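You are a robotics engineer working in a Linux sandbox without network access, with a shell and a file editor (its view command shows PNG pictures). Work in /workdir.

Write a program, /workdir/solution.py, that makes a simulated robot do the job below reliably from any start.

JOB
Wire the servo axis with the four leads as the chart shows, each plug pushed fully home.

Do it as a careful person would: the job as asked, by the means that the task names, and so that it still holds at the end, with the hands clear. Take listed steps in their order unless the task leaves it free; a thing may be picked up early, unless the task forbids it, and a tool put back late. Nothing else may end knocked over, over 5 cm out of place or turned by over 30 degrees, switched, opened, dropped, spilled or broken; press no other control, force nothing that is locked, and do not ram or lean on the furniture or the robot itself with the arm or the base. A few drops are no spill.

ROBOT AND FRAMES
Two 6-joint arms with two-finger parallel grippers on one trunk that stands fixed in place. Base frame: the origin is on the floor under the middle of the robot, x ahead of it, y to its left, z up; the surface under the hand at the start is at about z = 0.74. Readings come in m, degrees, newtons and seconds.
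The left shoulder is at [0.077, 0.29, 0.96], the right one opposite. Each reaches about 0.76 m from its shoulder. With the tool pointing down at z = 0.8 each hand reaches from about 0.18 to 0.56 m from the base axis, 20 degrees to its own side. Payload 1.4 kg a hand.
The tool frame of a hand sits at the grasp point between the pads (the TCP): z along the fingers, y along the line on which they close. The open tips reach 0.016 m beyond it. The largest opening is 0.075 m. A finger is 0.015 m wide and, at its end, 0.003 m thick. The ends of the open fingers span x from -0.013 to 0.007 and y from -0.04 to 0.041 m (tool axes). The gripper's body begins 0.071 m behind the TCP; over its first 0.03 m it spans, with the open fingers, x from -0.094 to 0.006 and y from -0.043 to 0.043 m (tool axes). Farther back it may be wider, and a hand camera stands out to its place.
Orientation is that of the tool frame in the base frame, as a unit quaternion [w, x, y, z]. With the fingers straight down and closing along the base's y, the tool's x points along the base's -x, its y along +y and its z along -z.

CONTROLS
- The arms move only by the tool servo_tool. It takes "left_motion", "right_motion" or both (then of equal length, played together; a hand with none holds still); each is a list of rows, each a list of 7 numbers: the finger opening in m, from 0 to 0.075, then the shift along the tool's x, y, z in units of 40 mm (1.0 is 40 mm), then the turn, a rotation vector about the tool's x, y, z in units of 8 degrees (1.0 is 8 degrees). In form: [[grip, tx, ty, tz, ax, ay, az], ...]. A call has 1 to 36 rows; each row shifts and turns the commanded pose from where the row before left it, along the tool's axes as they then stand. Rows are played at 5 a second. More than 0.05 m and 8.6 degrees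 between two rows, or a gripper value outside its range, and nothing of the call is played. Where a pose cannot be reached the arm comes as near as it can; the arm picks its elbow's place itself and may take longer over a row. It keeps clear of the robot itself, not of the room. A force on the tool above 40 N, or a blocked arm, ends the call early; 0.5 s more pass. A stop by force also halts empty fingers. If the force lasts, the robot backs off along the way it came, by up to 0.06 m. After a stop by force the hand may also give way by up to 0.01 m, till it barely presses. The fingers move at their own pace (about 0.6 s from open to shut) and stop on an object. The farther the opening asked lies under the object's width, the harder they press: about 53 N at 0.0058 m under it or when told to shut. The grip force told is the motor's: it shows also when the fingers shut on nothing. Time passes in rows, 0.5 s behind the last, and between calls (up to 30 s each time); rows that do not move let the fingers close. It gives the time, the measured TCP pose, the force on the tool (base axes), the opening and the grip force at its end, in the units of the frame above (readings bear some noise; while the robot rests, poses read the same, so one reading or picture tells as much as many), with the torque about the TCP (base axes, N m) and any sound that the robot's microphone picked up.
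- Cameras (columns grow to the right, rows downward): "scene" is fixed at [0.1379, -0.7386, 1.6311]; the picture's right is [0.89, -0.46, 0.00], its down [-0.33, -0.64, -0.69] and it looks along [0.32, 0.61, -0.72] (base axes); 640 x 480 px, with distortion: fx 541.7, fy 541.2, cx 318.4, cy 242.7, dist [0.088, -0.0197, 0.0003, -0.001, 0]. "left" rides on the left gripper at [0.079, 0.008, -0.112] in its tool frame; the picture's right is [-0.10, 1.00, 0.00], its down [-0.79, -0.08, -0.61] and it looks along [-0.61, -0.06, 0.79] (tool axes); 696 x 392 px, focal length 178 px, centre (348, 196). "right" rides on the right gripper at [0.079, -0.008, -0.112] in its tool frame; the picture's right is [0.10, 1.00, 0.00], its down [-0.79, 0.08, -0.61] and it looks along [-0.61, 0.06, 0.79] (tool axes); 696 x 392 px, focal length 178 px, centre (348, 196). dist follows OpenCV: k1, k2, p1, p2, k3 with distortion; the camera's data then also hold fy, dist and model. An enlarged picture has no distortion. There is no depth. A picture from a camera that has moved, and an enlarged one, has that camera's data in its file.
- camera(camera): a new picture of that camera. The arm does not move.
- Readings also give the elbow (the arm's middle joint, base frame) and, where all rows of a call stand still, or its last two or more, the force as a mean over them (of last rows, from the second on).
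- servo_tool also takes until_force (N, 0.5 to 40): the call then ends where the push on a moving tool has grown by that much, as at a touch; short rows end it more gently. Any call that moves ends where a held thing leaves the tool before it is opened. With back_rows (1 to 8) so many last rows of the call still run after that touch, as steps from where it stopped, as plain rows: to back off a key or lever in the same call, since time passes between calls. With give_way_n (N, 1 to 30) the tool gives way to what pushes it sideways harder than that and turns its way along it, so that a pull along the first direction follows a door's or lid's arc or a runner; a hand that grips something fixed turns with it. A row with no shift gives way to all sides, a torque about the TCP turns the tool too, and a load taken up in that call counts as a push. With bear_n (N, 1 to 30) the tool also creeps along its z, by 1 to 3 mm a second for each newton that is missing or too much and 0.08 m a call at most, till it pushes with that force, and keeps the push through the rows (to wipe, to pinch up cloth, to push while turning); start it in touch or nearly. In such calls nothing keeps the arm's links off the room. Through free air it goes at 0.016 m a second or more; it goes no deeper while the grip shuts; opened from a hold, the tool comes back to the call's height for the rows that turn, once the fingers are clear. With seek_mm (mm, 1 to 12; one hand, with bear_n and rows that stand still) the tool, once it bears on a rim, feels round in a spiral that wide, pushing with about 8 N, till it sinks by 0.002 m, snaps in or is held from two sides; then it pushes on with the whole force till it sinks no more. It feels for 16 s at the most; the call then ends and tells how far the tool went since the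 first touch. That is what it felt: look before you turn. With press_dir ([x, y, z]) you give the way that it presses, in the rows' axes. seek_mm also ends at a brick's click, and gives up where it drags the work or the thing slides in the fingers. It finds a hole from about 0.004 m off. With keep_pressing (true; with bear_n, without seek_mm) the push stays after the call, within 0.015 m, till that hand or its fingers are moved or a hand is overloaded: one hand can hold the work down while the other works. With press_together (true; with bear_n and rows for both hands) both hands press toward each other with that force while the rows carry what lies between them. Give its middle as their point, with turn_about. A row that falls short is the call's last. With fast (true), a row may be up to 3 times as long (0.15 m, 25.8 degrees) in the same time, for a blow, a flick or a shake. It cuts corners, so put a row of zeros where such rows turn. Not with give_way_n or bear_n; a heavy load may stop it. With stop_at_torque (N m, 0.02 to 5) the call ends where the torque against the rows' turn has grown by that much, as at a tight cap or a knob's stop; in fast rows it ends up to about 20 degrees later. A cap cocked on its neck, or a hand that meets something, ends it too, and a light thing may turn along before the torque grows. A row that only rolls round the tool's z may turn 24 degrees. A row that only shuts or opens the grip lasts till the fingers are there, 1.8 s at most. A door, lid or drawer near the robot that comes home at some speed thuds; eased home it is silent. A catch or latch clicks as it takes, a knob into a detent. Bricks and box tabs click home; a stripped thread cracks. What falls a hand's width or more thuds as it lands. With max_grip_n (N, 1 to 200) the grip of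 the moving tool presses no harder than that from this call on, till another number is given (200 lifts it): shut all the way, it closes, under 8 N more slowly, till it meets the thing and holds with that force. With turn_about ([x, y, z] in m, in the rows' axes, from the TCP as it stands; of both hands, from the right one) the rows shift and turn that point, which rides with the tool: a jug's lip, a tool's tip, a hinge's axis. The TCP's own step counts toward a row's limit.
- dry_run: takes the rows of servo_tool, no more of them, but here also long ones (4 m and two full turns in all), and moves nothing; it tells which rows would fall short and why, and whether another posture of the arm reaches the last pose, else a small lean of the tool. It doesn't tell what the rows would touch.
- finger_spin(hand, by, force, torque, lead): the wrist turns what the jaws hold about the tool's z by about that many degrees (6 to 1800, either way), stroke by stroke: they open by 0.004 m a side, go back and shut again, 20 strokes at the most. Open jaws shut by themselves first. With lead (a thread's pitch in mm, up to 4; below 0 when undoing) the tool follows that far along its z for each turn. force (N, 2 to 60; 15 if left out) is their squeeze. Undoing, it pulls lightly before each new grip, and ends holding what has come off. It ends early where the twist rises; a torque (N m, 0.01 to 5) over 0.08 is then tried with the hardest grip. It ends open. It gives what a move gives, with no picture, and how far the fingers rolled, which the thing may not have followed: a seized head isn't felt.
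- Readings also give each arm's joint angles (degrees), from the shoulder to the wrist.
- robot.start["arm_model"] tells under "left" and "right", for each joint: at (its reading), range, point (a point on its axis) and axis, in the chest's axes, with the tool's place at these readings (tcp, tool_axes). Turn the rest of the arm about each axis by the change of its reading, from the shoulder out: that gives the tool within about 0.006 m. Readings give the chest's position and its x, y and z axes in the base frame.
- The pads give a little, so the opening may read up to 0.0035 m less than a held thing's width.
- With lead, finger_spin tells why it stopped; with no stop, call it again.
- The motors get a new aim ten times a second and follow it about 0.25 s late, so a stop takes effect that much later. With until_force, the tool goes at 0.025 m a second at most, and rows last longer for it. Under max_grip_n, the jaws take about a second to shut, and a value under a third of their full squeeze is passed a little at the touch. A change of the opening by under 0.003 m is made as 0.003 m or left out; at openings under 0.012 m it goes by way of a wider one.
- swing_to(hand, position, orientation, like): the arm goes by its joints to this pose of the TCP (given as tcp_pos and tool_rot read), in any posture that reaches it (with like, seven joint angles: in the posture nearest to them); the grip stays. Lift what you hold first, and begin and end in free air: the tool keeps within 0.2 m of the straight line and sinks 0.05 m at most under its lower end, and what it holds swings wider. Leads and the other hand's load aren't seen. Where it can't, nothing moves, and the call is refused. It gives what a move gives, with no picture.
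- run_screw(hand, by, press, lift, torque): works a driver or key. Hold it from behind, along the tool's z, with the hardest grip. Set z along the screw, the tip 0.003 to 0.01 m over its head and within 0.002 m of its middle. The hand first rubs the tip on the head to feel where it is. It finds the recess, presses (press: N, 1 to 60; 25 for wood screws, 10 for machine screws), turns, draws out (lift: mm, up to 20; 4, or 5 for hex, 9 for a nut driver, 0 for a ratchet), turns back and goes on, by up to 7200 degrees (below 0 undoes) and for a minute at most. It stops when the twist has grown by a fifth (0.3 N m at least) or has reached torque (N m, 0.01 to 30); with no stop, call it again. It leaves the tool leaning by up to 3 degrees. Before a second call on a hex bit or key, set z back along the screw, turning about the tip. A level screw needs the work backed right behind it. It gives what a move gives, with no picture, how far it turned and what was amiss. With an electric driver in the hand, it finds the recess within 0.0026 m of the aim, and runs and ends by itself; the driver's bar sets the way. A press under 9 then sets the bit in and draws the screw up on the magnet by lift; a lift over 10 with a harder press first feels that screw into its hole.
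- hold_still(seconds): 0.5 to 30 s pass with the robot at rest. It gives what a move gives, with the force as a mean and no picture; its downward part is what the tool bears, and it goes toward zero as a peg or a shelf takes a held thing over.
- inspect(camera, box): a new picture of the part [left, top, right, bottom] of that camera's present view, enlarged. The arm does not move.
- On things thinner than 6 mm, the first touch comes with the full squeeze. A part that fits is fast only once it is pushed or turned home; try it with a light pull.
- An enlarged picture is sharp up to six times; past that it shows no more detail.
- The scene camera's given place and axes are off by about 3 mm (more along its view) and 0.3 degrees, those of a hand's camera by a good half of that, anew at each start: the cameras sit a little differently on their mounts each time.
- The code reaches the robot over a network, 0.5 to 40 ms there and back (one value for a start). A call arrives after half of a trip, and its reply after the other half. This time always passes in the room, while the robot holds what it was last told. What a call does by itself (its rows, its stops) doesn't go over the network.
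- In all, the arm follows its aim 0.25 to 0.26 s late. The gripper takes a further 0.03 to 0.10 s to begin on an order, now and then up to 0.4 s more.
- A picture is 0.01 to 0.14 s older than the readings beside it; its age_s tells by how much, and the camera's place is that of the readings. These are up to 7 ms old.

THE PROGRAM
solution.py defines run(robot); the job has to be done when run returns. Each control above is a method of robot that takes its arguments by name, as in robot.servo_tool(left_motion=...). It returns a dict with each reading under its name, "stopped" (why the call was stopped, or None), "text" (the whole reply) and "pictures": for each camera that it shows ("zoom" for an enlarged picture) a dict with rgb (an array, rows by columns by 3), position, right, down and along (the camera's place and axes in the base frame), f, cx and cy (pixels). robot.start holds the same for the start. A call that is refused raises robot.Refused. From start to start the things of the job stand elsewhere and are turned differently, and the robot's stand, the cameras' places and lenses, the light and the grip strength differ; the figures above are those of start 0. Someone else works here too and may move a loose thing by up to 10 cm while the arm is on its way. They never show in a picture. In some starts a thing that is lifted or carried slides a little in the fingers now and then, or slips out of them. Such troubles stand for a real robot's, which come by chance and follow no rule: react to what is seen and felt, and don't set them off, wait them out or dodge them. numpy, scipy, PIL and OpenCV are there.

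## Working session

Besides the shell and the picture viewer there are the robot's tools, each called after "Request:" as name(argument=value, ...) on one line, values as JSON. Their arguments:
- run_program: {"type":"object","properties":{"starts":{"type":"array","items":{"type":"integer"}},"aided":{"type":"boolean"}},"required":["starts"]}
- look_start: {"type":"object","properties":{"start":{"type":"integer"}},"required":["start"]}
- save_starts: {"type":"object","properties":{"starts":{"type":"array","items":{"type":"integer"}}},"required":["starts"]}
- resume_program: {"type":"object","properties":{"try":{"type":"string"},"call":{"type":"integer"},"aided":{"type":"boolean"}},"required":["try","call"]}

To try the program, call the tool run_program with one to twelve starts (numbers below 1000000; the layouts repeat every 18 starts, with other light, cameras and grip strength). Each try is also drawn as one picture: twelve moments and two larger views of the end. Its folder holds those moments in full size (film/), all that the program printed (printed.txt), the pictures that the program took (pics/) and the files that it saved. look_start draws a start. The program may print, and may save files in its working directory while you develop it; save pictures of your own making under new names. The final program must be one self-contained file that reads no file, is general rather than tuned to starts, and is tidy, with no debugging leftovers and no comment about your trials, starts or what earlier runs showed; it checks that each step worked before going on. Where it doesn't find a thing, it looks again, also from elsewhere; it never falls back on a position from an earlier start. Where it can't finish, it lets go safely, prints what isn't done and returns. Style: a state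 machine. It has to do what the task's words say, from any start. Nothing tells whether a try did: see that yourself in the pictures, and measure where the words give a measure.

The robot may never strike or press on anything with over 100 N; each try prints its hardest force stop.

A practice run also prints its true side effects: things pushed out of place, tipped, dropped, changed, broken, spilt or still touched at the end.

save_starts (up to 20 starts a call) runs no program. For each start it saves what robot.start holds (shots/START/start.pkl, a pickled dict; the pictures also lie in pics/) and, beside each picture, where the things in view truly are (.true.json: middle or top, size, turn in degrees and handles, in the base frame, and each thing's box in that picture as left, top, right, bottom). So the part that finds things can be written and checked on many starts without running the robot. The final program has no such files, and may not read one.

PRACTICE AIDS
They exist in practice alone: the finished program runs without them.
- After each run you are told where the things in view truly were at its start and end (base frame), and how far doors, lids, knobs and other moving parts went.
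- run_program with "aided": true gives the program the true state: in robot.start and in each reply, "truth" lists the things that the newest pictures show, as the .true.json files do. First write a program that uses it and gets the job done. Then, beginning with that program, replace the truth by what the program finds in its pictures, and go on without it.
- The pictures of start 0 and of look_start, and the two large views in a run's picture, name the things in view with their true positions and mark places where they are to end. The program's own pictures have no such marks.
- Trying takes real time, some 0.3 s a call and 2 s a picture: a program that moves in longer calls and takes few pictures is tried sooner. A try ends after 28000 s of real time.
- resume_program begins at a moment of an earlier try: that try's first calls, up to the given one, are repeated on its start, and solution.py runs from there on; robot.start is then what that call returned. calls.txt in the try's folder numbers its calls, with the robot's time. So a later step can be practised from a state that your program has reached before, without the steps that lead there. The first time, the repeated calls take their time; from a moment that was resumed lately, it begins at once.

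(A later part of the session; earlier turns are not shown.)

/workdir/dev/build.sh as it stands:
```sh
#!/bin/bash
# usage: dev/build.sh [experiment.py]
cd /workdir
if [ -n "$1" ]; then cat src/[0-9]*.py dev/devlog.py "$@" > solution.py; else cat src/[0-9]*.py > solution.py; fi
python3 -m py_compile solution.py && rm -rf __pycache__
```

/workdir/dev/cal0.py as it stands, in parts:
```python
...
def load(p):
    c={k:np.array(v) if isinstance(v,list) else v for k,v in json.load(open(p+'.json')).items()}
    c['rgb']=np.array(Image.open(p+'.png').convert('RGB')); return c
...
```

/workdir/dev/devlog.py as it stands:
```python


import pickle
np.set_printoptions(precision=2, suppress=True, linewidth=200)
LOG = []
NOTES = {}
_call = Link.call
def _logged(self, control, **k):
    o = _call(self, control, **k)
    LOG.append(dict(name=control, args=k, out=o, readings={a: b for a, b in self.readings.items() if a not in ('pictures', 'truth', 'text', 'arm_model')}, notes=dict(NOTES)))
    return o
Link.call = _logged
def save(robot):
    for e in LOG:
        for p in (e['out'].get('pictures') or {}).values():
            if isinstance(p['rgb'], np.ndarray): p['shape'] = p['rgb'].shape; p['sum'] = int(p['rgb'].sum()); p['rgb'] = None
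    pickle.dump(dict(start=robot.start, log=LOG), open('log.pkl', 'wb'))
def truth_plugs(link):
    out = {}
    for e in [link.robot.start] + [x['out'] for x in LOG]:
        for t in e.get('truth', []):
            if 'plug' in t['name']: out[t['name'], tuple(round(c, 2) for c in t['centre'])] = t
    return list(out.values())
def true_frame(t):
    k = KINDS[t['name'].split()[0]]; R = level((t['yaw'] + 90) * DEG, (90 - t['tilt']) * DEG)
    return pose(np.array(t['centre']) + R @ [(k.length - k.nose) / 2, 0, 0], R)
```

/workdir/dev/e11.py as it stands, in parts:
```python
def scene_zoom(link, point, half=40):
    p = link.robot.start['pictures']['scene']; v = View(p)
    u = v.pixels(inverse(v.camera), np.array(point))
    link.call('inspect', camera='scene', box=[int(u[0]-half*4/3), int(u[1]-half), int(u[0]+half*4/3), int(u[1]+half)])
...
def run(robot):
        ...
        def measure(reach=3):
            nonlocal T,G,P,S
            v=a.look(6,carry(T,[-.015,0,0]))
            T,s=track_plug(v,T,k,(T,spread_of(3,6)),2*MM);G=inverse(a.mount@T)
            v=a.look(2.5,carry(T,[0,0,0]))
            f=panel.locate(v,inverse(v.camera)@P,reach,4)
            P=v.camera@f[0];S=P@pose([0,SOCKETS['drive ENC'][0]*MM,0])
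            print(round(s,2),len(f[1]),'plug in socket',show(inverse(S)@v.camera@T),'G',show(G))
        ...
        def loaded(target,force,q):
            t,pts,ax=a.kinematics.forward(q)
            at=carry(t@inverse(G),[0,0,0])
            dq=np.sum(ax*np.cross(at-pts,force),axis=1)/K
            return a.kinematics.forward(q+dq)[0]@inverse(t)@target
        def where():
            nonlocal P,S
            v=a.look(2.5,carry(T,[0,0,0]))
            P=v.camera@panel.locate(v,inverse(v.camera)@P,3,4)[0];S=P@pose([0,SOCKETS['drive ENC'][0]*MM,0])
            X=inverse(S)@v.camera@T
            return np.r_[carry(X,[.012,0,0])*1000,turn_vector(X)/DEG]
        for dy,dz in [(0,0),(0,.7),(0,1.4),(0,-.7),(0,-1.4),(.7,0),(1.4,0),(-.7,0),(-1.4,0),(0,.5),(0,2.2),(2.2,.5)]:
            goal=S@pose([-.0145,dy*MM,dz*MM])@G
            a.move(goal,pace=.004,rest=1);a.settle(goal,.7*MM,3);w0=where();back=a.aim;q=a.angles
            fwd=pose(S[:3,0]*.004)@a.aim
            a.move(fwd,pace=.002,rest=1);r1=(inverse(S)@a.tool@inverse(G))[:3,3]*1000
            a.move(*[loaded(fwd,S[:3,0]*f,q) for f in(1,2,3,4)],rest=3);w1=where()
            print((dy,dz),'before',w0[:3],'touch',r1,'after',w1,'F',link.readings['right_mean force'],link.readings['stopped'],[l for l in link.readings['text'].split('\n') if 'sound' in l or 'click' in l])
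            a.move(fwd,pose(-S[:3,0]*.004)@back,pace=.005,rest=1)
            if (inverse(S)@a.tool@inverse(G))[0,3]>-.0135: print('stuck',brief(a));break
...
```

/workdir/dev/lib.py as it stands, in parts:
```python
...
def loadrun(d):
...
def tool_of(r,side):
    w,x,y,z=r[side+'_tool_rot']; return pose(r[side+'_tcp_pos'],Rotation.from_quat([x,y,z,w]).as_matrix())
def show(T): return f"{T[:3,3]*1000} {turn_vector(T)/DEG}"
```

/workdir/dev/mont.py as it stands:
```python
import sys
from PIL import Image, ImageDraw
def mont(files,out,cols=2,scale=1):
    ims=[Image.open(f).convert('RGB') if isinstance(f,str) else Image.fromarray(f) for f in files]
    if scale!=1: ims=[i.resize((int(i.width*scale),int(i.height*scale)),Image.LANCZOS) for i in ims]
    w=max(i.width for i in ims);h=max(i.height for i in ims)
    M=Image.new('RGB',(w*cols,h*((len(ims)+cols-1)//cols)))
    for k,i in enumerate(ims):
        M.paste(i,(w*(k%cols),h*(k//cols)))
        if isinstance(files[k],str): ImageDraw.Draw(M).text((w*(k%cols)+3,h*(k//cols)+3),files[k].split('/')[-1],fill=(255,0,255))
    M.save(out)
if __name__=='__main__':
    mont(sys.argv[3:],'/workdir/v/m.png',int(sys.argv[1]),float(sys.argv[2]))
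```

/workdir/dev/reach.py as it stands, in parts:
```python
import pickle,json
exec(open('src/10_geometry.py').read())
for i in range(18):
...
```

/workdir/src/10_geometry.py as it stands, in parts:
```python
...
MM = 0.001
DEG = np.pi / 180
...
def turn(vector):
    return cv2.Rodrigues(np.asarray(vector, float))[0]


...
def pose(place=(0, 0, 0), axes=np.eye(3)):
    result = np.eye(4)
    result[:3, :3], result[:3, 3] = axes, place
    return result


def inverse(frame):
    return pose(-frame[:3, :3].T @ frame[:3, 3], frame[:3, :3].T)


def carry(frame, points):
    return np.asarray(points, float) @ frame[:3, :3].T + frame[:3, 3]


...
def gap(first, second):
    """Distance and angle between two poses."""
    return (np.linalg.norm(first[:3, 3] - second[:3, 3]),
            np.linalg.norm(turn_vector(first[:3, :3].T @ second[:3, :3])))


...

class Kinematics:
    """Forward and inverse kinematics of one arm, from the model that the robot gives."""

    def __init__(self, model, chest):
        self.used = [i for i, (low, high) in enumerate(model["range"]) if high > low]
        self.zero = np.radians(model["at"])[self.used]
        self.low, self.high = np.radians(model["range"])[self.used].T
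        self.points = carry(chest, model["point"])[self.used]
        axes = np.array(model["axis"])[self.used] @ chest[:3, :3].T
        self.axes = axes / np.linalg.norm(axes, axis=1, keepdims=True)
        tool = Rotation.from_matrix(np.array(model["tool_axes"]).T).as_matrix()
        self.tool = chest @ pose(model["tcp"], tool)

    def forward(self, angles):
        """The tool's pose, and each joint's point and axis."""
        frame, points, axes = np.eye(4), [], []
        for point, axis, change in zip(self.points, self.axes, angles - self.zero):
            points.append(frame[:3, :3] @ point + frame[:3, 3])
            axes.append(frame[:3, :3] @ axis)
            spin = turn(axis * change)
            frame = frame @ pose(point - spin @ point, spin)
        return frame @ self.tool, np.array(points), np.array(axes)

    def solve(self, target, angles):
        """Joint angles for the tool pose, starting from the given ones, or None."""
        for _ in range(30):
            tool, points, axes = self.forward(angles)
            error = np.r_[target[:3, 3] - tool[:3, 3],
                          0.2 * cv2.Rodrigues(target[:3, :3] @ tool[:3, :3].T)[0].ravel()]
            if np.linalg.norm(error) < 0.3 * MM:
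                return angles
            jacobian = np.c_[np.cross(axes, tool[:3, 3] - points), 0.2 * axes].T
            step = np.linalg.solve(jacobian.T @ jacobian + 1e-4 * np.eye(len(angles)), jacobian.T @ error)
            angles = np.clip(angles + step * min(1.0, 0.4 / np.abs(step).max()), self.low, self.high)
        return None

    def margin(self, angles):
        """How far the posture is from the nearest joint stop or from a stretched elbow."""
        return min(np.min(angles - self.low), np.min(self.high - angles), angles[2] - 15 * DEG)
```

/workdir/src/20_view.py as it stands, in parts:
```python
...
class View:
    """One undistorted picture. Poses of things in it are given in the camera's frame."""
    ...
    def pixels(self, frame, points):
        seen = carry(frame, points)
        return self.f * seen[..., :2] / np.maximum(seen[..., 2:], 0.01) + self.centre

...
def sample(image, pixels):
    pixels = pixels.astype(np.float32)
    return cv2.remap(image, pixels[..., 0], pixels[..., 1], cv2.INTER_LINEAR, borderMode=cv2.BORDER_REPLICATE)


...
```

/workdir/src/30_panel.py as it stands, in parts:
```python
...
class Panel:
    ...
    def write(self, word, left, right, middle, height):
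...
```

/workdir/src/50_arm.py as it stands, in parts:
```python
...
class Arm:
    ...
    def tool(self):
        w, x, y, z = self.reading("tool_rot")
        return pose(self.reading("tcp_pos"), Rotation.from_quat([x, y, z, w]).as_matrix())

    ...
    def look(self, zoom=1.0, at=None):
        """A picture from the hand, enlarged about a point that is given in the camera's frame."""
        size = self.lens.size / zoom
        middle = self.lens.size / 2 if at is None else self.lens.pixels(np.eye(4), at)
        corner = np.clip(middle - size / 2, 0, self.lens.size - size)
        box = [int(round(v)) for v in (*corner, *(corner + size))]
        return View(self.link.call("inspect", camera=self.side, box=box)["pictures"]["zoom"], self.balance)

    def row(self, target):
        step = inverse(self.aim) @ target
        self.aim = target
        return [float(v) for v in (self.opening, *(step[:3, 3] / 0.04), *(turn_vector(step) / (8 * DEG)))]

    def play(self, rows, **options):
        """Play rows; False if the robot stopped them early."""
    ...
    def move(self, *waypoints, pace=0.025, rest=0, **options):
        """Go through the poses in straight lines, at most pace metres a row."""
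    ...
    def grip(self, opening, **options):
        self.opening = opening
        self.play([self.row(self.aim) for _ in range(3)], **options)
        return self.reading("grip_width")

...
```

Request:
run_program(starts=[0], aided=true)

```text
start 0: the program ran to its end; ended at 136 s after 127 calls; force stops 0; side effects: rig yellow lead a is still touched; picture: runs/014_start0/film.png
truly, at the start (base frame, m): red power lead middle [0.58, 0.233, 0.754]; green network lead middle [0.396, 0.279, 0.743]; green plug middle [0.375, 0.391, 0.747], turned -13.0 degrees; green plug middle [0.463, 0.371, 0.747], turned -13.0 degrees; yellow encoder lead middle [0.437, -0.272, 0.744]; yellow plug middle [0.4, -0.351, 0.747], turned 171.0 degrees; yellow plug middle [0.468, -0.384, 0.747], turned 171.0 degrees; orange motor lead middle [0.659, -0.407, 0.745]; orange plug middle [0.601, -0.471, 0.75], turned 143.0 degrees; orange plug middle [0.673, -0.525, 0.75], turned 143.0 degrees
truly, at the end (base frame, m): red power lead middle [0.58, 0.233, 0.754]; green network lead middle [0.396, 0.279, 0.743]; green plug middle [0.375, 0.391, 0.747], turned -13.0 degrees; green plug middle [0.463, 0.371, 0.747], turned -13.0 degrees; yellow encoder lead middle [0.373, -0.118, 0.758]; yellow plug middle [0.455, -0.122, 0.785], turned -89.0 degrees; yellow plug middle [0.455, -0.178, 0.747], turned -154.0 degrees; orange motor lead middle [0.659, -0.407, 0.745]; orange plug middle [0.601, -0.471, 0.75], turned 143.0 degrees; orange plug middle [0.673, -0.525, 0.75], turned 143.0 degrees; wiring chart middle [0.761, -0.155, 0.873], turned -90.0 degrees
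lug 0.9069767441860465 [ 393.05 -364.75  746.45] [  -2.47    1.75 -100.44]
plug 0.8910256410256411 [ 394.07 -366.17  746.49] [ -1.75   1.84 -99.72]
settle True [ 0.9  1.6 -1.1]
grip 0.0249
in hand 0.8378378378378378 [-29.04  -0.33  10.28] [ -0.63 134.88   0.7 ]
0.82 34 plug in socket [-47.34  -1.64  -5.97] [-0.22  1.58 -0.86] G [-27.3    0.01   9.74] [ -1.57 133.79   0.91]
0.84 31 plug in socket [-14.57   0.87   0.22] [0.12 0.08 0.1 ] G [-27.14   0.05   9.69] [ -1.31 133.85   0.76]
0.86 32 plug in socket [-13.53   0.61   0.79] [0.02 0.04 0.31] G [-27.15   0.05   9.69] [ -1.28 133.86   0.72]
t=25.0 tool [ 440.9 -123.5  790.3] aim [ 442.58 -124.27  788.85] F [-3.5 -1.2  3.3] mean None w 0.0249 []
(0, 0) before [-1.52  0.61  0.91] touch [-13.69  -0.19   0.69] after [-0.57 -0.32  0.91 -0.37 -0.22  0.09] F [-7.0, -0.55, 2.26] None []
(0, 0.7) before [-1.88 -0.72  0.97] touch [-12.96  -1.23   0.44] after [-0.36 -0.55  0.97 -0.31  0.08  0.18] F [-6.74, -0.66, 1.03] None []
(0, 1.4) before [-1.75 -1.03  0.98] touch [-14.16  -0.46   0.69] after [-0.21 -0.75  1.01  0.06  0.04  0.21] F [-5.33, -0.65, -0.61] None []
(0, -0.7) before [-0.76 -0.28  0.91] touch [-12.93  -0.63   0.28] after [-0.39 -0.6   0.91 -0.56  0.06  0.02] F [-7.53, -0.89, 3.84] None []
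(0, -1.4) before [-0.81 -0.46  0.89] touch [-12.78  -0.7    0.39] after [-0.23 -0.79  0.9  -0.71  0.28  0.04] F [-8.29, -0.93, 4.6] None []
(0.7, 0) before [-0.15 -0.91  0.93] touch [-12.06  -1.89   0.88] after [-0.14 -0.88  0.9  -0.38  0.16 -0.07] F [-7.0, -1.35, 1.93] None []
(1.4, 0) before [-0.85 -0.43  0.9 ] touch [-12.48  -1.91   0.52] after [-0.62 -0.46  0.91 -0.47  0.3  -0.19] F [-7.72, -1.27, 2.53] None []
(-0.7, 0) before [-1.08 -0.43  0.86] touch [-12.97  -0.23   0.55] after [-0.58 -0.51  0.97 -0.41  0.27 -0.07] F [-4.61, -0.45, 0.06] None []
(-1.4, 0) before [-1.62 -1.02  0.9 ] touch [-13.21  -1.05   0.8 ] after [-0.18 -0.88  0.93 -0.12  0.49  0.21] F [-7.19, -1.04, 1.97] None []
(0, 0.5) before [-1.29 -2.19  0.9 ] touch [-12.38  -1.95   0.77] after [ 0.63 -1.1   0.94 -0.36  0.   -0.05] F [-7.68, -0.78, 1.75] None []
(0, 2.2) before [-1.63  0.44  2.35] touch [-13.87  -0.41   2.31] after [-1.25 -0.31  1.13  0.1   0.5   0.09] F [-3.14, -0.47, -3.4] None []
(2.2, 0.5) before [-1.64 -0.19  1.13] touch [-12.84  -1.18   0.73] after [-0.7  -0.44  1.12 -0.95  0.37 -0.21] F [-7.24, -1.64, 1.71] None []
0.85 34 plug in socket [-12.47   0.05   0.88] [-0.45 -0.19  0.16] G [-27.55   0.04   9.83] [ -0.3  133.81   0.42]
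```

```bash
cd /workdir && python3 - <<'E'
p='/workdir/dev/e11.py';s=open(p).read()
i=s.index("        for dy,dz in [(0,0)")
s=s[:i]+'''        def extra(): return [l for l in link.readings['text'].split('\\n') if not l.startswith(('left_','right_','chest','time','right joints','left joints'))]
        a.move(pose(S[:3,0]*.002)@a.aim,pace=.002,rest=1);base=a.tool;q=a.angles;print(where(),a.force)
        last=0
        for f in (4,8,12,16,20,24,28,32):
            ok=a.move(*[loaded(base,S[:3,0]*g,q) for g in np.linspace(last,f,5)[1:]],rest=3,pace=.03);last=f
            print(f,'read',(inverse(S)@a.tool@inverse(G))[:3,3]*1000,'seen',where(),'F',link.readings['right_mean force'],extra())
            if not ok: break
        else:
            base=a.tool
            a.move(*[loaded(base,S[:3,0]*g,q) for g in np.linspace(last,0,12)[1:]],rest=3,pace=.03)
        print('rest',where(),a.force);measure();base=a.tool;a.move(base)
        a.move(*[loaded(base,S[:3,0]*g,q) for g in (-1,-2,-3,-4)],rest=3);print('pull',where(),a.force,extra())
        a.move(base,rest=2);a.grip(.034);a.move(pose([-.03,0,.05])@base,pace=.01,rest=1);a.look(3,carry(T,[0,0,0]));scene_zoom(link,S[:3,3],50)
    finally: save(robot)
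'''
open('/workdir/dev/e12.py','w').write(s)
E
dev/build.sh dev/e12.py
```

```text
(no output)
```

Request:
run_program(starts=[0], aided=true)

```text
start 0: the program ran to its end; ended at 46 s after 48 calls; force stops 0; side effects: none; picture: runs/015_start0/film.png
truly, at the start (base frame, m): red power lead middle [0.58, 0.233, 0.754]; green network lead middle [0.396, 0.279, 0.743]; green plug middle [0.375, 0.391, 0.747], turned -13.0 degrees; green plug middle [0.463, 0.371, 0.747], turned -13.0 degrees; yellow encoder lead middle [0.437, -0.272, 0.744]; yellow plug middle [0.4, -0.351, 0.747], turned 171.0 degrees; yellow plug middle [0.468, -0.384, 0.747], turned 171.0 degrees; orange motor lead middle [0.659, -0.407, 0.745]; orange plug middle [0.601, -0.471, 0.75], turned 143.0 degrees; orange plug middle [0.673, -0.525, 0.75], turned 143.0 degrees
truly, at the end (base frame, m): red power lead middle [0.58, 0.233, 0.754]; green network lead middle [0.396, 0.279, 0.743]; green plug middle [0.375, 0.391, 0.747], turned -13.0 degrees; green plug middle [0.463, 0.371, 0.747], turned -13.0 degrees; yellow encoder lead middle [0.368, -0.118, 0.744]; yellow plug middle [0.445, -0.139, 0.748], turned -101.0 degrees; yellow plug middle [0.451, -0.184, 0.747], turned -155.0 degrees; orange motor lead middle [0.659, -0.407, 0.745]; orange plug middle [0.601, -0.471, 0.75], turned 143.0 degrees; orange plug middle [0.673, -0.525, 0.75], turned 143.0 degrees; wiring chart middle [0.761, -0.155, 0.873], turned -90.0 degrees
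panel [478.63 -79.08 772.53] [0.21 1.92 0.23]
plug 0.9476744186046512 [ 392.66 -365.42  745.95] [  -2.74    1.55 -100.35]
plug 0.9044585987261147 [ 394.25 -366.01  746.48] [ -1.81   2.05 -99.86]
settle True [-0.7 -0.9  0.1]
grip 0.0251
in hand 0.8095238095238095 [-29.38  -0.25   9.74] [ -0.33 135.06   0.21]
0.82 33 plug in socket [-47.43  -1.81  -6.46] [-0.67  1.35 -0.68] G [-28.51  -0.17   9.43] [ -1.19 134.21   0.52]
0.88 32 plug in socket [-16.15   0.75  -0.11] [-0.06  0.35  0.34] G [-27.93  -0.02   9.25] [ -0.99 134.12   0.39]
0.84 32 plug in socket [-11.97   0.73   0.66] [ 0.33 -0.64  0.31] G [-28.55  -0.11   9.44] [ -0.74 134.4    0.22]
t=28.9 tool [ 440.7 -123.6  789.8] aim [ 439.43 -125.27  786.8 ] F [-0.3  1.1  0.4] mean None w 0.0251 []
[ 0.04  0.8   0.8   0.31 -0.63  0.33] [-2.3 -0.6  2. ]
4 read [-11.94   0.63   1.47] seen [ 0.12  0.71  0.94  0.3  -0.61  0.21] F [-1.65, 0.86, -1.74] []
8 read [-10.95  -0.13   1.33] seen [ 0.8   0.01  1.01  0.42 -0.74  0.1 ] F [-3.93, -0.03, -3.33] []
12 read [-9.51 -0.5   1.04] seen [ 2.14 -0.37  0.95  0.16 -0.98  0.05] F [-10.01, -1.0, -3.6] []
16 read [-11.92  -0.26  -1.29] seen [ 3.1  -0.37  0.91 -0.02 -0.62  0.2 ] F [-11.13, 0.77, -2.92] ['stops so far: 1', 'stopped in row 7 (right hand): the arm was blocked; the commanded pose is now the measured one']
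rest [ 3.1  -0.37  0.92 -0.01 -0.63  0.19] [-0.2  0.4  0.9]
0.83 33 plug in socket [-8.95 -0.3   0.79] [ 0.04 -0.6   0.46] G [-28.5   -0.09   9.43] [ -0.46 134.37   0.03]
pull [ 2.96 -0.23  0.9   0.41 -0.75  0.22] [ 1.5 -0.3  1.9] ['stops so far: 1']
```

```bash
cd /workdir && cat > dev/t_stiff2.py <<'E'
exec(open('/workdir/dev/lib.py').read())
s,log=loadrun(sys.argv[1]);side=sys.argv[2];first=int(sys.argv[3])
k=Kinematics(s['arm_model'][side],pose(s['chest position']));aim=tool_of(s,side)
for i,e in enumerate(log):
    if side+'_motion' not in e['args']: continue
    for r in e['args'][side+'_motion']: aim=aim@pose(np.array(r[1:4])*.04,turn(np.array(r[4:])*8*DEG))
    r=e['readings'];T=tool_of(r,side);q=np.radians(r[side+'_joint angles'])[k.used]
    if i>=first:
        t,p,ax=k.forward(q);J=np.c_[np.cross(ax,t[:3,3]-p),ax].T
        qc=k.solve(aim@inverse(T)@t,q);dq=qc-q
        tau=-J.T@np.r_[r.get(side+'_mean force',r[side+'_wrist_force']),r[side+'_wrist_torque']]
        d,an=gap(aim,T)
        print(i,f'off {d*1000:.0f}mm {an/DEG:.1f}deg','dq',dq/DEG,'tau',tau,'K',(tau/dq).round(0),r[side+'_wrist_force'],r[side+'_wrist_torque'],bool(r['stopped']))
    if r['stopped']: aim=T
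E
python3 dev/t_stiff2.py runs/015_start0 right 30; tail -22 runs/015_start0/calls.txt | cut -c1-200
```

```text
31 off 56mm 11.2deg dq [-0.77 -0.76 -1.92 -8.05  2.89 -0.33] tau [-0.67 -2.11 -2.51 -1.31  0.36  0.03] K [ 50. 158.  75.   9.   7.  -5.] [-4.8, 1.0, -3.8] [-0.05, 0.2, -0.01] False
33 off 84mm 16.7deg dq [ -1.26  -1.39  -2.69 -11.94   4.03  -0.14] tau [-1.35 -3.03 -4.74 -2.36  0.59 -0.01] K [ 61. 125. 101.  11.   8.   6.] [-8.9, -0.3, -3.1] [0.06, 0.08, -0.02] False
35 off 115mm 23.7deg dq [ -1.77  -1.94  -3.3  -17.26   5.88   0.16] tau [-2.27 -2.72 -4.53 -2.23  0.84 -0.  ] K [73. 80. 78.  7.  8. -1.] [-0.2, 0.4, 0.9] [-0.03, -0.05, 0.02] True
40 off 0mm 0.1deg dq [-0.    0.02 -0.08  0.17 -0.04  0.04] tau [-0.35  0.26  0.17  0.03  0.11  0.02] K [76219.   860.  -120.    11.  -152.    27.] [-0.7, 0.2, 0.3] [-0.05, 0.07, 0.02] False
41 off 28mm 5.9deg dq [ 0.34  0.52  0.67  4.48 -1.19 -0.11] tau [ 0.16  0.75  0.83  0.44 -0.11  0.02] K [27. 82. 71.  6.  5. -8.] [1.5, -0.3, 1.9] [0.01, -0.08, 0.03] False
43 off 0mm 0.5deg dq [ 0.07  0.05 -0.42  0.79  0.02 -0.11] tau [-0.52  0.15 -0.17 -0.11  0.16 -0.  ] K [-443.  185.   24.   -8.  437.    0.] [-0.8, 0.3, 1.5] [-0.02, 0.01, 0.02] False
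44 off 1mm 0.5deg dq [ 0.16  0.03 -0.35  0.75  0.04 -0.14] tau [-0.13  0.04 -0.16 -0.11  0.04 -0.02] K [-46.  81.  26.  -8.  55.   7.] [-0.7, -0.2, 1.0] [0.0, 0.04, -0.02] False
45 off 3mm 1.4deg dq [ 0.07 -0.15 -0.38  1.68 -0.37 -0.28] tau [-0.2   0.28  0.7   0.35  0.12 -0.03] K [-164. -111. -104.   12.  -19.    6.] [1.3, 1.1, 0.3] [0.01, 0.04, 0.04] False
27 29.0 s inspect
28 30.0 s servo_tool
29 30.0 s inspect
30 32.0 s servo_tool
31 32.0 s inspect
32 34.0 s servo_tool
33 34.1 s inspect
34 36.1 s servo_tool
35 36.1 s inspect
36 38.6 s servo_tool
37 38.6 s inspect
38 38.7 s inspect
39 38.8 s inspect
40 38.9 s inspect
41 39.6 s servo_tool
42 41.6 s servo_tool
43 41.6 s inspect
44 43.0 s servo_tool
45 44.4 s servo_tool
46 46.3 s servo_tool
47 46.3 s inspect
48 46.4 s inspect
```

```bash
cd /workdir && python3 - <<'E'
p='/workdir/dev/e12.py';s=open(p).read()
i=s.index("        last=0\n");j=s.index("        print('rest'")
s=s[:i]+'''        for f in (12,16,20,25,30,34):
            n=int(f/4)+1;base=a.tool;q=a.angles
            up=list(np.linspace(0,f,n+1)[1:])
            rows=[a.row(loaded(base,S[:3,0]*g,q)) for g in up+[f]*4+up[::-1][1:]+[0]]
            ok=a.play(rows)
            print(f,'read',(inverse(S)@a.tool@inverse(G))[:3,3]*1000,'seen',where(),'F',a.force,link.readings['time'],extra())
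'''+s[j:]
open('/workdir/dev/e13.py','w').write(s)
E
dev/build.sh dev/e13.py
```

```text
(no output)
```

Request:
run_program(starts=[0], aided=true)

```text
start 0: the program ran to its end; ended at 57 s after 51 calls; force stops 0; side effects: none; picture: runs/016_start0/film.png
truly, at the start (base frame, m): red power lead middle [0.58, 0.233, 0.754]; green network lead middle [0.396, 0.279, 0.743]; green plug middle [0.375, 0.391, 0.747], turned -13.0 degrees; green plug middle [0.463, 0.371, 0.747], turned -13.0 degrees; yellow encoder lead middle [0.437, -0.272, 0.744]; yellow plug middle [0.4, -0.351, 0.747], turned 171.0 degrees; yellow plug middle [0.468, -0.384, 0.747], turned 171.0 degrees; orange motor lead middle [0.659, -0.407, 0.745]; orange plug middle [0.601, -0.471, 0.75], turned 143.0 degrees; orange plug middle [0.673, -0.525, 0.75], turned 143.0 degrees
truly, at the end (base frame, m): red power lead middle [0.58, 0.233, 0.754]; green network lead middle [0.396, 0.279, 0.743]; green plug middle [0.375, 0.391, 0.747], turned -13.0 degrees; green plug middle [0.463, 0.371, 0.747], turned -13.0 degrees; yellow encoder lead middle [0.381, -0.119, 0.757]; yellow plug middle [0.462, -0.122, 0.785], turned -90.0 degrees; yellow plug middle [0.458, -0.186, 0.747], turned -158.0 degrees; orange motor lead middle [0.659, -0.407, 0.745]; orange plug middle [0.601, -0.471, 0.75], turned 143.0 degrees; orange plug middle [0.673, -0.525, 0.75], turned 143.0 degrees; wiring chart middle [0.761, -0.155, 0.873], turned -90.0 degrees
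panel [478.86 -78.97 772.36] [0.23 1.89 0.26]
plug 0.9195402298850575 [ 393.04 -364.72  746.05] [  -2.64    1.57 -100.38]
plug 0.9166666666666666 [ 393.95 -365.91  746.54] [ -1.71   1.96 -99.94]
settle True [0.4 0.2 0.6]
grip 0.0251
in hand 0.8639455782312925 [-27.38   0.03   9.62] [ -1.13 134.49   0.43]
0.86 34 plug in socket [-45.49  -1.13  -4.77] [-0.21  0.95 -0.16] G [-27.38   0.1    9.66] [ -1.62 133.99   0.34]
0.85 32 plug in socket [-14.7    0.78  -0.41] [-0.08  0.17 -0.47] G [-27.33   0.07   9.61] [ -1.83 134.1    0.55]
0.86 32 plug in socket [-13.65  -1.04  -1.  ] [-0.13  0.02  0.15] G [-27.55   0.05   9.68] [ -1.7  134.23   0.49]
t=28.3 tool [ 440.1 -124.5  788.7] aim [ 444.63 -124.45  793.38] F [-1.5  0.1 -1. ] mean None w 0.0251 []
[-1.65 -1.03 -0.99 -0.22  0.17  0.16] [-1.7 -0.5 -0.3]
12 read [-16.56  -2.21  -2.15] seen [-3.67 -2.57 -1.84 -0.36  0.72  0.31] F [1.1 1.  0. ] 32.6 []
16 read [-12.44  -0.84   0.38] seen [ 0.37 -1.08  1.   -0.24 -0.1   0.33] F [-2.4 -0.8  0.5] 36.0 []
20 read [-7.46  1.22  0.96] seen [ 6.31 -1.06  1.11 -0.04 -1.24 -0.11] F [ 5.2  1.2 -1.9] 39.9 ['heard: snap']
25 read [-4.63 -1.14  0.28] seen [ 7.42 -1.08  1.12 -0.18 -1.16 -0.55] F [-0.2 -1.2  4.1] 44.1 []
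30 read [-4.88 -3.59  1.31] seen [ 6.84 -1.18  1.1   0.72  0.08 -0.69] F [-1.1  0.6 -1.7] 46.9 ['stops so far: 1', 'stopped in row 12 (right hand): the arm was blocked; the commanded pose is now the measured one']
34 read [-5.49 -1.71  1.63] seen [ 6.61 -1.3   1.24  1.53  1.27 -0.63] F [-4.9 -1.5  0.2] 49.5 ['stops so far: 2', 'stopped in row 10 (right hand): the arm was blocked; the commanded pose is now the measured one']
rest [ 6.6  -1.3   1.24  1.52  1.25 -0.62] [-4.9 -1.5  0.2]
0.84 33 plug in socket [-5.37 -0.97  1.23] [ 1.52  1.37 -0.24] G [-27.65   0.08   9.71] [ -1.2  133.83   0.3 ]
pull [ 6.62 -0.99  0.97  1.3   0.51 -0.28] [1.1 0.8 2.3] ['stops so far: 2']
```

```bash
cd /workdir
python3 dev/mont.py 2 1 $(ls runs/016_start0/pics/*zoom.png | tail -n 2); python3 - <<'E'
exec(open('/workdir/dev/lib.py').read())
s,log=loadrun('/workdir/runs/016_start0')
for e in log:
    if 'snap' in e['out']['text'] or e['out']['stopped']: print({k:v for k,v in e['out'].items() if not k.startswith(('left','right','chest','truth','text','pict'))})
print(log[-1]['out']['truth'])
E
```

```text
{'stopped': None, 'time': 39.9, 'heard': 'snap'}
{'stopped': 'stopped in row 12 (right hand): the arm was blocked; the commanded pose is now the measured one', 'time': 46.9, 'stops so far': 1, 'stopped in row 12 (right hand)': 'the arm was blocked; the commanded pose is now the measured one'}
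{'stopped': 'stopped in row 10 (right hand): the arm was blocked; the commanded pose is now the measured one', 'time': 49.5, 'stops so far': 2, 'stopped in row 10 (right hand)': 'the arm was blocked; the commanded pose is now the measured one'}
[{'name': 'red power lead', 'centre': [0.58, 0.233, 0.754], 'corners': [[0.526, 0.252, 0.754], [0.522, 0.242, 0.748], [0.609, 0.195, 0.765], [0.629, 0.227, 0.761]], 'top_z': 0.774}, {'name': 'green network lead', 'centre': [0.396, 0.279, 0.743], 'corners': [[0.369, 0.363, 0.747], [0.356, 0.241, 0.742], [0.417, 0.228, 0.742], [0.457, 0.343, 0.747]], 'top_z': 0.747}, {'name': 'green plug', 'centre': [0.375, 0.391, 0.747], 'size': [0.015, 0.015, 0.041], 'yaw': -13.0, 'tilt': 90, 'foot_top_z': [0.74, 0.755]}, {'name': 'green plug', 'centre': [0.463, 0.371, 0.747], 'size': [0.015, 0.015, 0.041], 'yaw': -13.0, 'tilt': 90, 'foot_top_z': [0.74, 0.755]}, {'name': 'yellow encoder lead', 'centre': [0.381, -0.119, 0.757], 'corners': [[0.34, -0.081, 0.749], [0.327, -0.116, 0.758], [0.447, -0.16, 0.747], [0.434, -0.123, 0.785]], 'top_z': 0.785}, {'name': 'yellow plug', 'centre': [0.462, -0.122, 0.785], 'size': [0.026, 0.015, 0.041], 'yaw': -90.0, 'tilt': 90, 'foot_top_z': [0.777, 0.793]}, {'name': 'yellow plug', 'centre': [0.458, -0.186, 0.747], 'size': [0.026, 0.015, 0.041], 'yaw': -158.0, 'tilt': 90, 'foot_top_z': [0.74, 0.755]}, {'name': 'orange motor lead', 'centre': [0.659, -0.407, 0.745], 'corners': [[0.649, -0.35, 0.743], [0.615, -0.353, 0.743], [0.691, -0.5, 0.75], [0.695, -0.495, 0.75]], 'top_z': 0.75}, {'name': 'orange plug', 'centre': [0.601, -0.471, 0.75], 'size': [0.02, 0.02, 0.046], 'yaw': 143.0, 'tilt': 90, 'foot_top_z': [0.74, 0.76]}, {'name': 'orange plug', 'centre': [0.673, -0.525, 0.75], 'size': [0.02, 0.02, 0.046], 'yaw': 143.0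, 'tilt': 90, 'foot_top_z': [0.74, 0.76]}, {'name': 'wiring chart', 'centre': [0.761, -0.155, 0.873], 'size': [0.42, 0.193, 0.265], 'yaw': -90.0, 'tilt': 0, 'foot_top_z': [0.74, 1.005]}]
```

View /workdir/v/m.png

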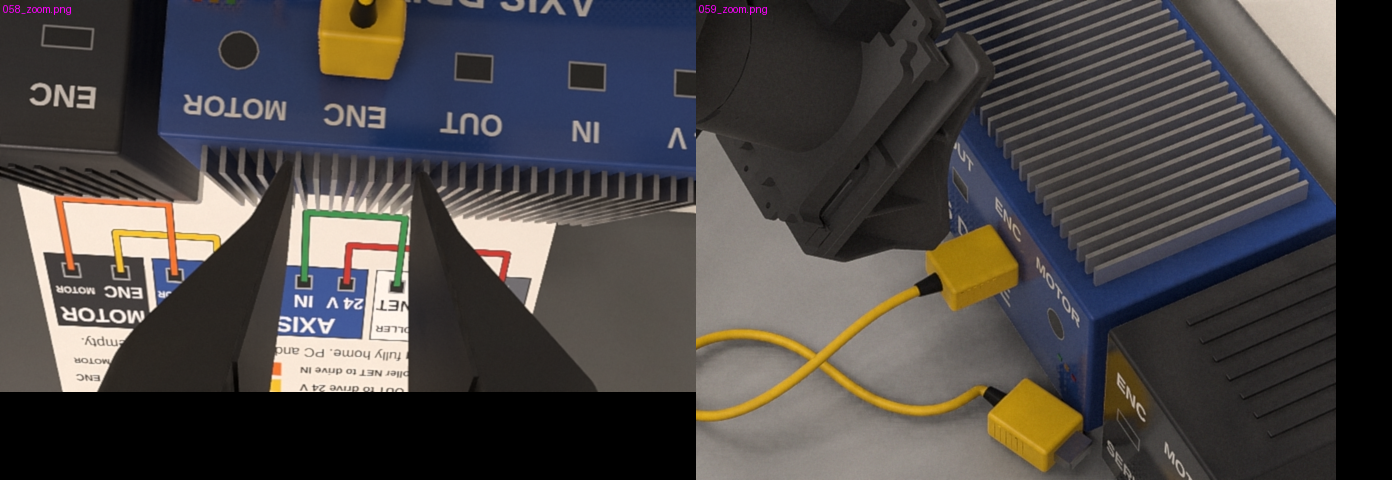

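```bash
cd /workdir && python3 - <<'E'
exec(open('/workdir/dev/lib.py').read())
s,log=loadrun('/workdir/runs/010_start0')
pics=[e for e in log if 'pic' in e]
ims=[]
for i in (2,5):
    e=pics[i];v=View(e['pic']);T=tool_of(e['readings'],'right')
    Tc=inverse(v.camera)@T
    ys,zs=np.meshgrid(np.arange(-85,85,.25),np.arange(-90,25,.25))
    im=sample(v.rgb,v.pixels(Tc,np.stack([0*ys+6.5,ys,zs],-1)*MM)).clip(0,255).astype(np.uint8)
    for x in range(-80,81,10):
        c=int((x+85)*4);cv2.line(im,(c,0),(c,im.shape[0]),(0,110,110),1);cv2.putText(im,str(x),(c+2,12),0,.35,(255,255,0))
    for z in range(-80,21,10):
        c=int((z+90)*4);cv2.line(im,(0,c),(im.shape[1],c),(0,110,110),1);cv2.putText(im,str(z),(2,c-2),0,.35,(255,255,0))
    ims.append(im)
mont(ims,'v/m.png',2)
k=Kinematics(s['arm_model']['right'],pose(s['chest position']))
s,log=loadrun('/workdir/runs/016_start0')
print(np.array([gap(k.forward(np.radians(e['readings']['right_joint angles'])[k.used])[0],tool_of(e['readings'],'right')) for e in log[::6]]).T*[[1000],[57]])
E
```

```text
[[0.55 0.6  0.47 0.91 0.44 0.3  0.47 0.54 0.53]
 [0.11 0.15 0.11 0.23 0.06 0.12 0.09 0.06 0.13]]
```

View /workdir/v/m.png

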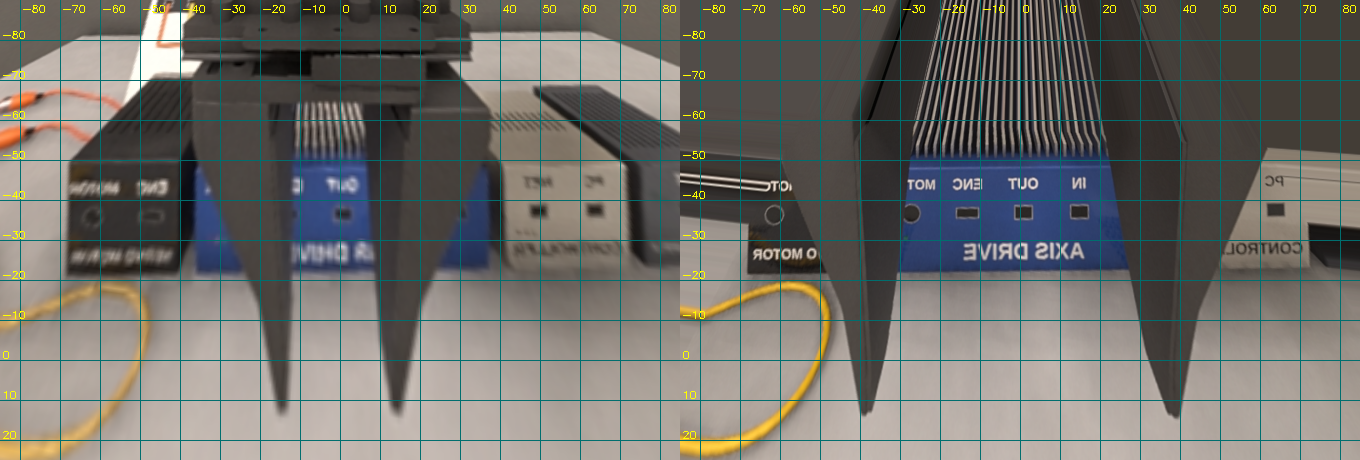

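```bash
cd /workdir && python3 - <<'E'
p='src/10_geometry.py';s=open(p).read()
i=s.index('class Kinematics:')
s=s[:i]+'''class Kinematics:
    """Forward and inverse kinematics of one arm. Joint angles are as the motors read them."""

    STIFFNESS = np.array([80, 80, 80, 10.5, 9, 10])

    def __init__(self, model, chest):
        self.used = [i for i, (low, high) in enumerate(model["range"]) if high > low]
        self.zero = np.radians(model["at"])[self.used]
        self.low, self.high = np.radians(model["range"])[self.used].T
        self.points = carry(chest, model["point"])[self.used]
        axes = np.array(model["axis"])[self.used] @ chest[:3, :3].T
        self.axes = axes / np.linalg.norm(axes, axis=1, keepdims=True)
        tool = Rotation.from_matrix(np.array(model["tool_axes"]).T).as_matrix()
        self.tool = chest @ pose(model["tcp"], tool)
        self.offsets = np.zeros(len(self.used))

    def forward(self, angles):
        """The tool's true pose, and each joint's point and axis."""
        frame, points, axes = np.eye(4), [], []
        for point, axis, change in zip(self.points, self.axes, angles + self.offsets - self.zero):
            points.append(frame[:3, :3] @ point + frame[:3, 3])
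            axes.append(frame[:3, :3] @ axis)
            spin = turn(axis * change)
            frame = frame @ pose(point - spin @ point, spin)
        return frame @ self.tool, np.array(points), np.array(axes)

    def shift(self, angles, change):
        """The motion of the tool that goes with that change of the joints."""
        return self.forward(angles + change)[0] @ inverse(self.forward(angles)[0])

    def misreading(self, angles):
        """What turns a true pose of the tool into the one that the motors read."""
        return self.shift(angles, -self.offsets)

    def lead(self, angles, force, at):
        """How far the soft joints must be aimed ahead to press with that force at that point."""
        _, points, axes = self.forward(angles)
        return np.sum(axes * np.cross(at - points, force), axis=1) / self.STIFFNESS

    def solve(self, target, angles):
        """Joint angles for the tool pose, starting from the given ones, or None."""
        for _ in range(30):
            tool, points, axes = self.forward(angles)
            error = np.r_[target[:3, 3] - tool[:3, 3],
                          0.2 * cv2.Rodrigues(target[:3, :3] @ tool[:3, :3].T)[0].ravel()]
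            if np.linalg.norm(error) < 0.3 * MM:
                return angles
            jacobian = np.c_[np.cross(axes, tool[:3, 3] - points), 0.2 * axes].T
            step = np.linalg.solve(jacobian.T @ jacobian + 1e-4 * np.eye(len(angles)), jacobian.T @ error)
            angles = np.clip(angles + step * min(1.0, 0.4 / np.abs(step).max()), self.low, self.high)
        return None

    def margin(self, angles):
        """How far the posture is from the nearest joint stop or from a stretched elbow."""
        return min(np.min(angles - self.low), np.min(self.high - angles), angles[2] - 15 * DEG)
'''
open(p,'w').write(s)
E
python3 - <<'E'
exec(open('/workdir/dev/lib.py').read())
s=pickle.load(open('/workdir/shots/0/start.pkl','rb'))
for side in ('left','right'):
    k=Kinematics(s['arm_model'][side],pose(s['chest position']))
    q=np.radians(s[side+'_joint angles'])[k.used];t,p,ax=k.forward(q);print(side,q/DEG,k.low/DEG,k.high/DEG);print(p*1000);print(ax)
    for j in range(6):
        d=np.zeros(6);d[j]=10*DEG;print(j,show(k.shift(q,d)@t@inverse(pose(t[:3,3]))@pose([0,0,0])))
E
```

```text
left [30.3 14.6 85.  80.6 90.2 30.3] [-148.  -88.    2.  -88.    2. -118.] [173. 118. 175.  88. 178. 118.]
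[[  60.2   300.    919.1 ]
 [  77.41  289.91  960.  ]
 [ 134.92  256.34 1215.44]
 [ 352.14  129.38 1233.75]
 [ 386.08  109.64 1159.61]
 [ 351.93  129.71 1124.45]]
[[ 0.    0.   -1.  ]
 [ 0.5   0.86  0.  ]
 [ 0.5   0.86  0.  ]
 [ 0.5   0.86 -0.  ]
 [ 0.86 -0.5  -0.  ]
 [ 0.   -0.    1.  ]]
0 [ 555.31  -96.68 1985.96] [ -15.68 -179.26   -0.43]
1 [ 762.44  -89.85 1863.71] [  -0.02 -171.11   -7.96]
2 [ 725.01  -67.98 1879.16] [  -0.02 -171.11   -7.96]
3 [ 725.57  -68.3  1923.13] [  -0.02 -171.11   -7.96]
4 [ 544.04 -128.93 1976.45] [  0.02 174.51  13.6 ]
5 [ 635.3    43.07 1986.16] [  15.69 -179.26   -0.43]
right [27.1  9.  91.8 79.4 89.8 27.1] [-148.  -88.    2.  -88.    2. -118.] [173. 118. 175.  88. 178. 118.]
[[  60.2  -300.    919.1 ]
 [  78.   -290.9   960.  ]
 [ 114.74 -271.99 1220.73]
 [ 339.05 -157.24 1233.79]
 [ 373.95 -139.4  1159.65]
 [ 338.58 -157.36 1124.49]]
[[ 0.    0.    1.  ]
 [-0.46  0.89  0.  ]
 [-0.46  0.89 -0.  ]
 [-0.46  0.89 -0.  ]
 [-0.89 -0.46  0.  ]
 [-0.    0.   -1.  ]]
0 [ 532.91   86.42 1986.1 ] [  15.66 -179.03   -0.1 ]
1 [ 743.46   75.55 1868.04] [  -0.03 -170.69    6.67]
2 [ 703.72   55.21 1879.18] [  -0.03 -170.69    6.67]
3 [ 705.11   55.92 1923.13] [  -0.03 -170.69    6.67]
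4 [ 527.48  126.02 1969.54] [ -0.03 175.2  -13.51]
5 [ 616.32  -47.35 1985.92] [ -15.66 -179.03   -0.1 ]
```

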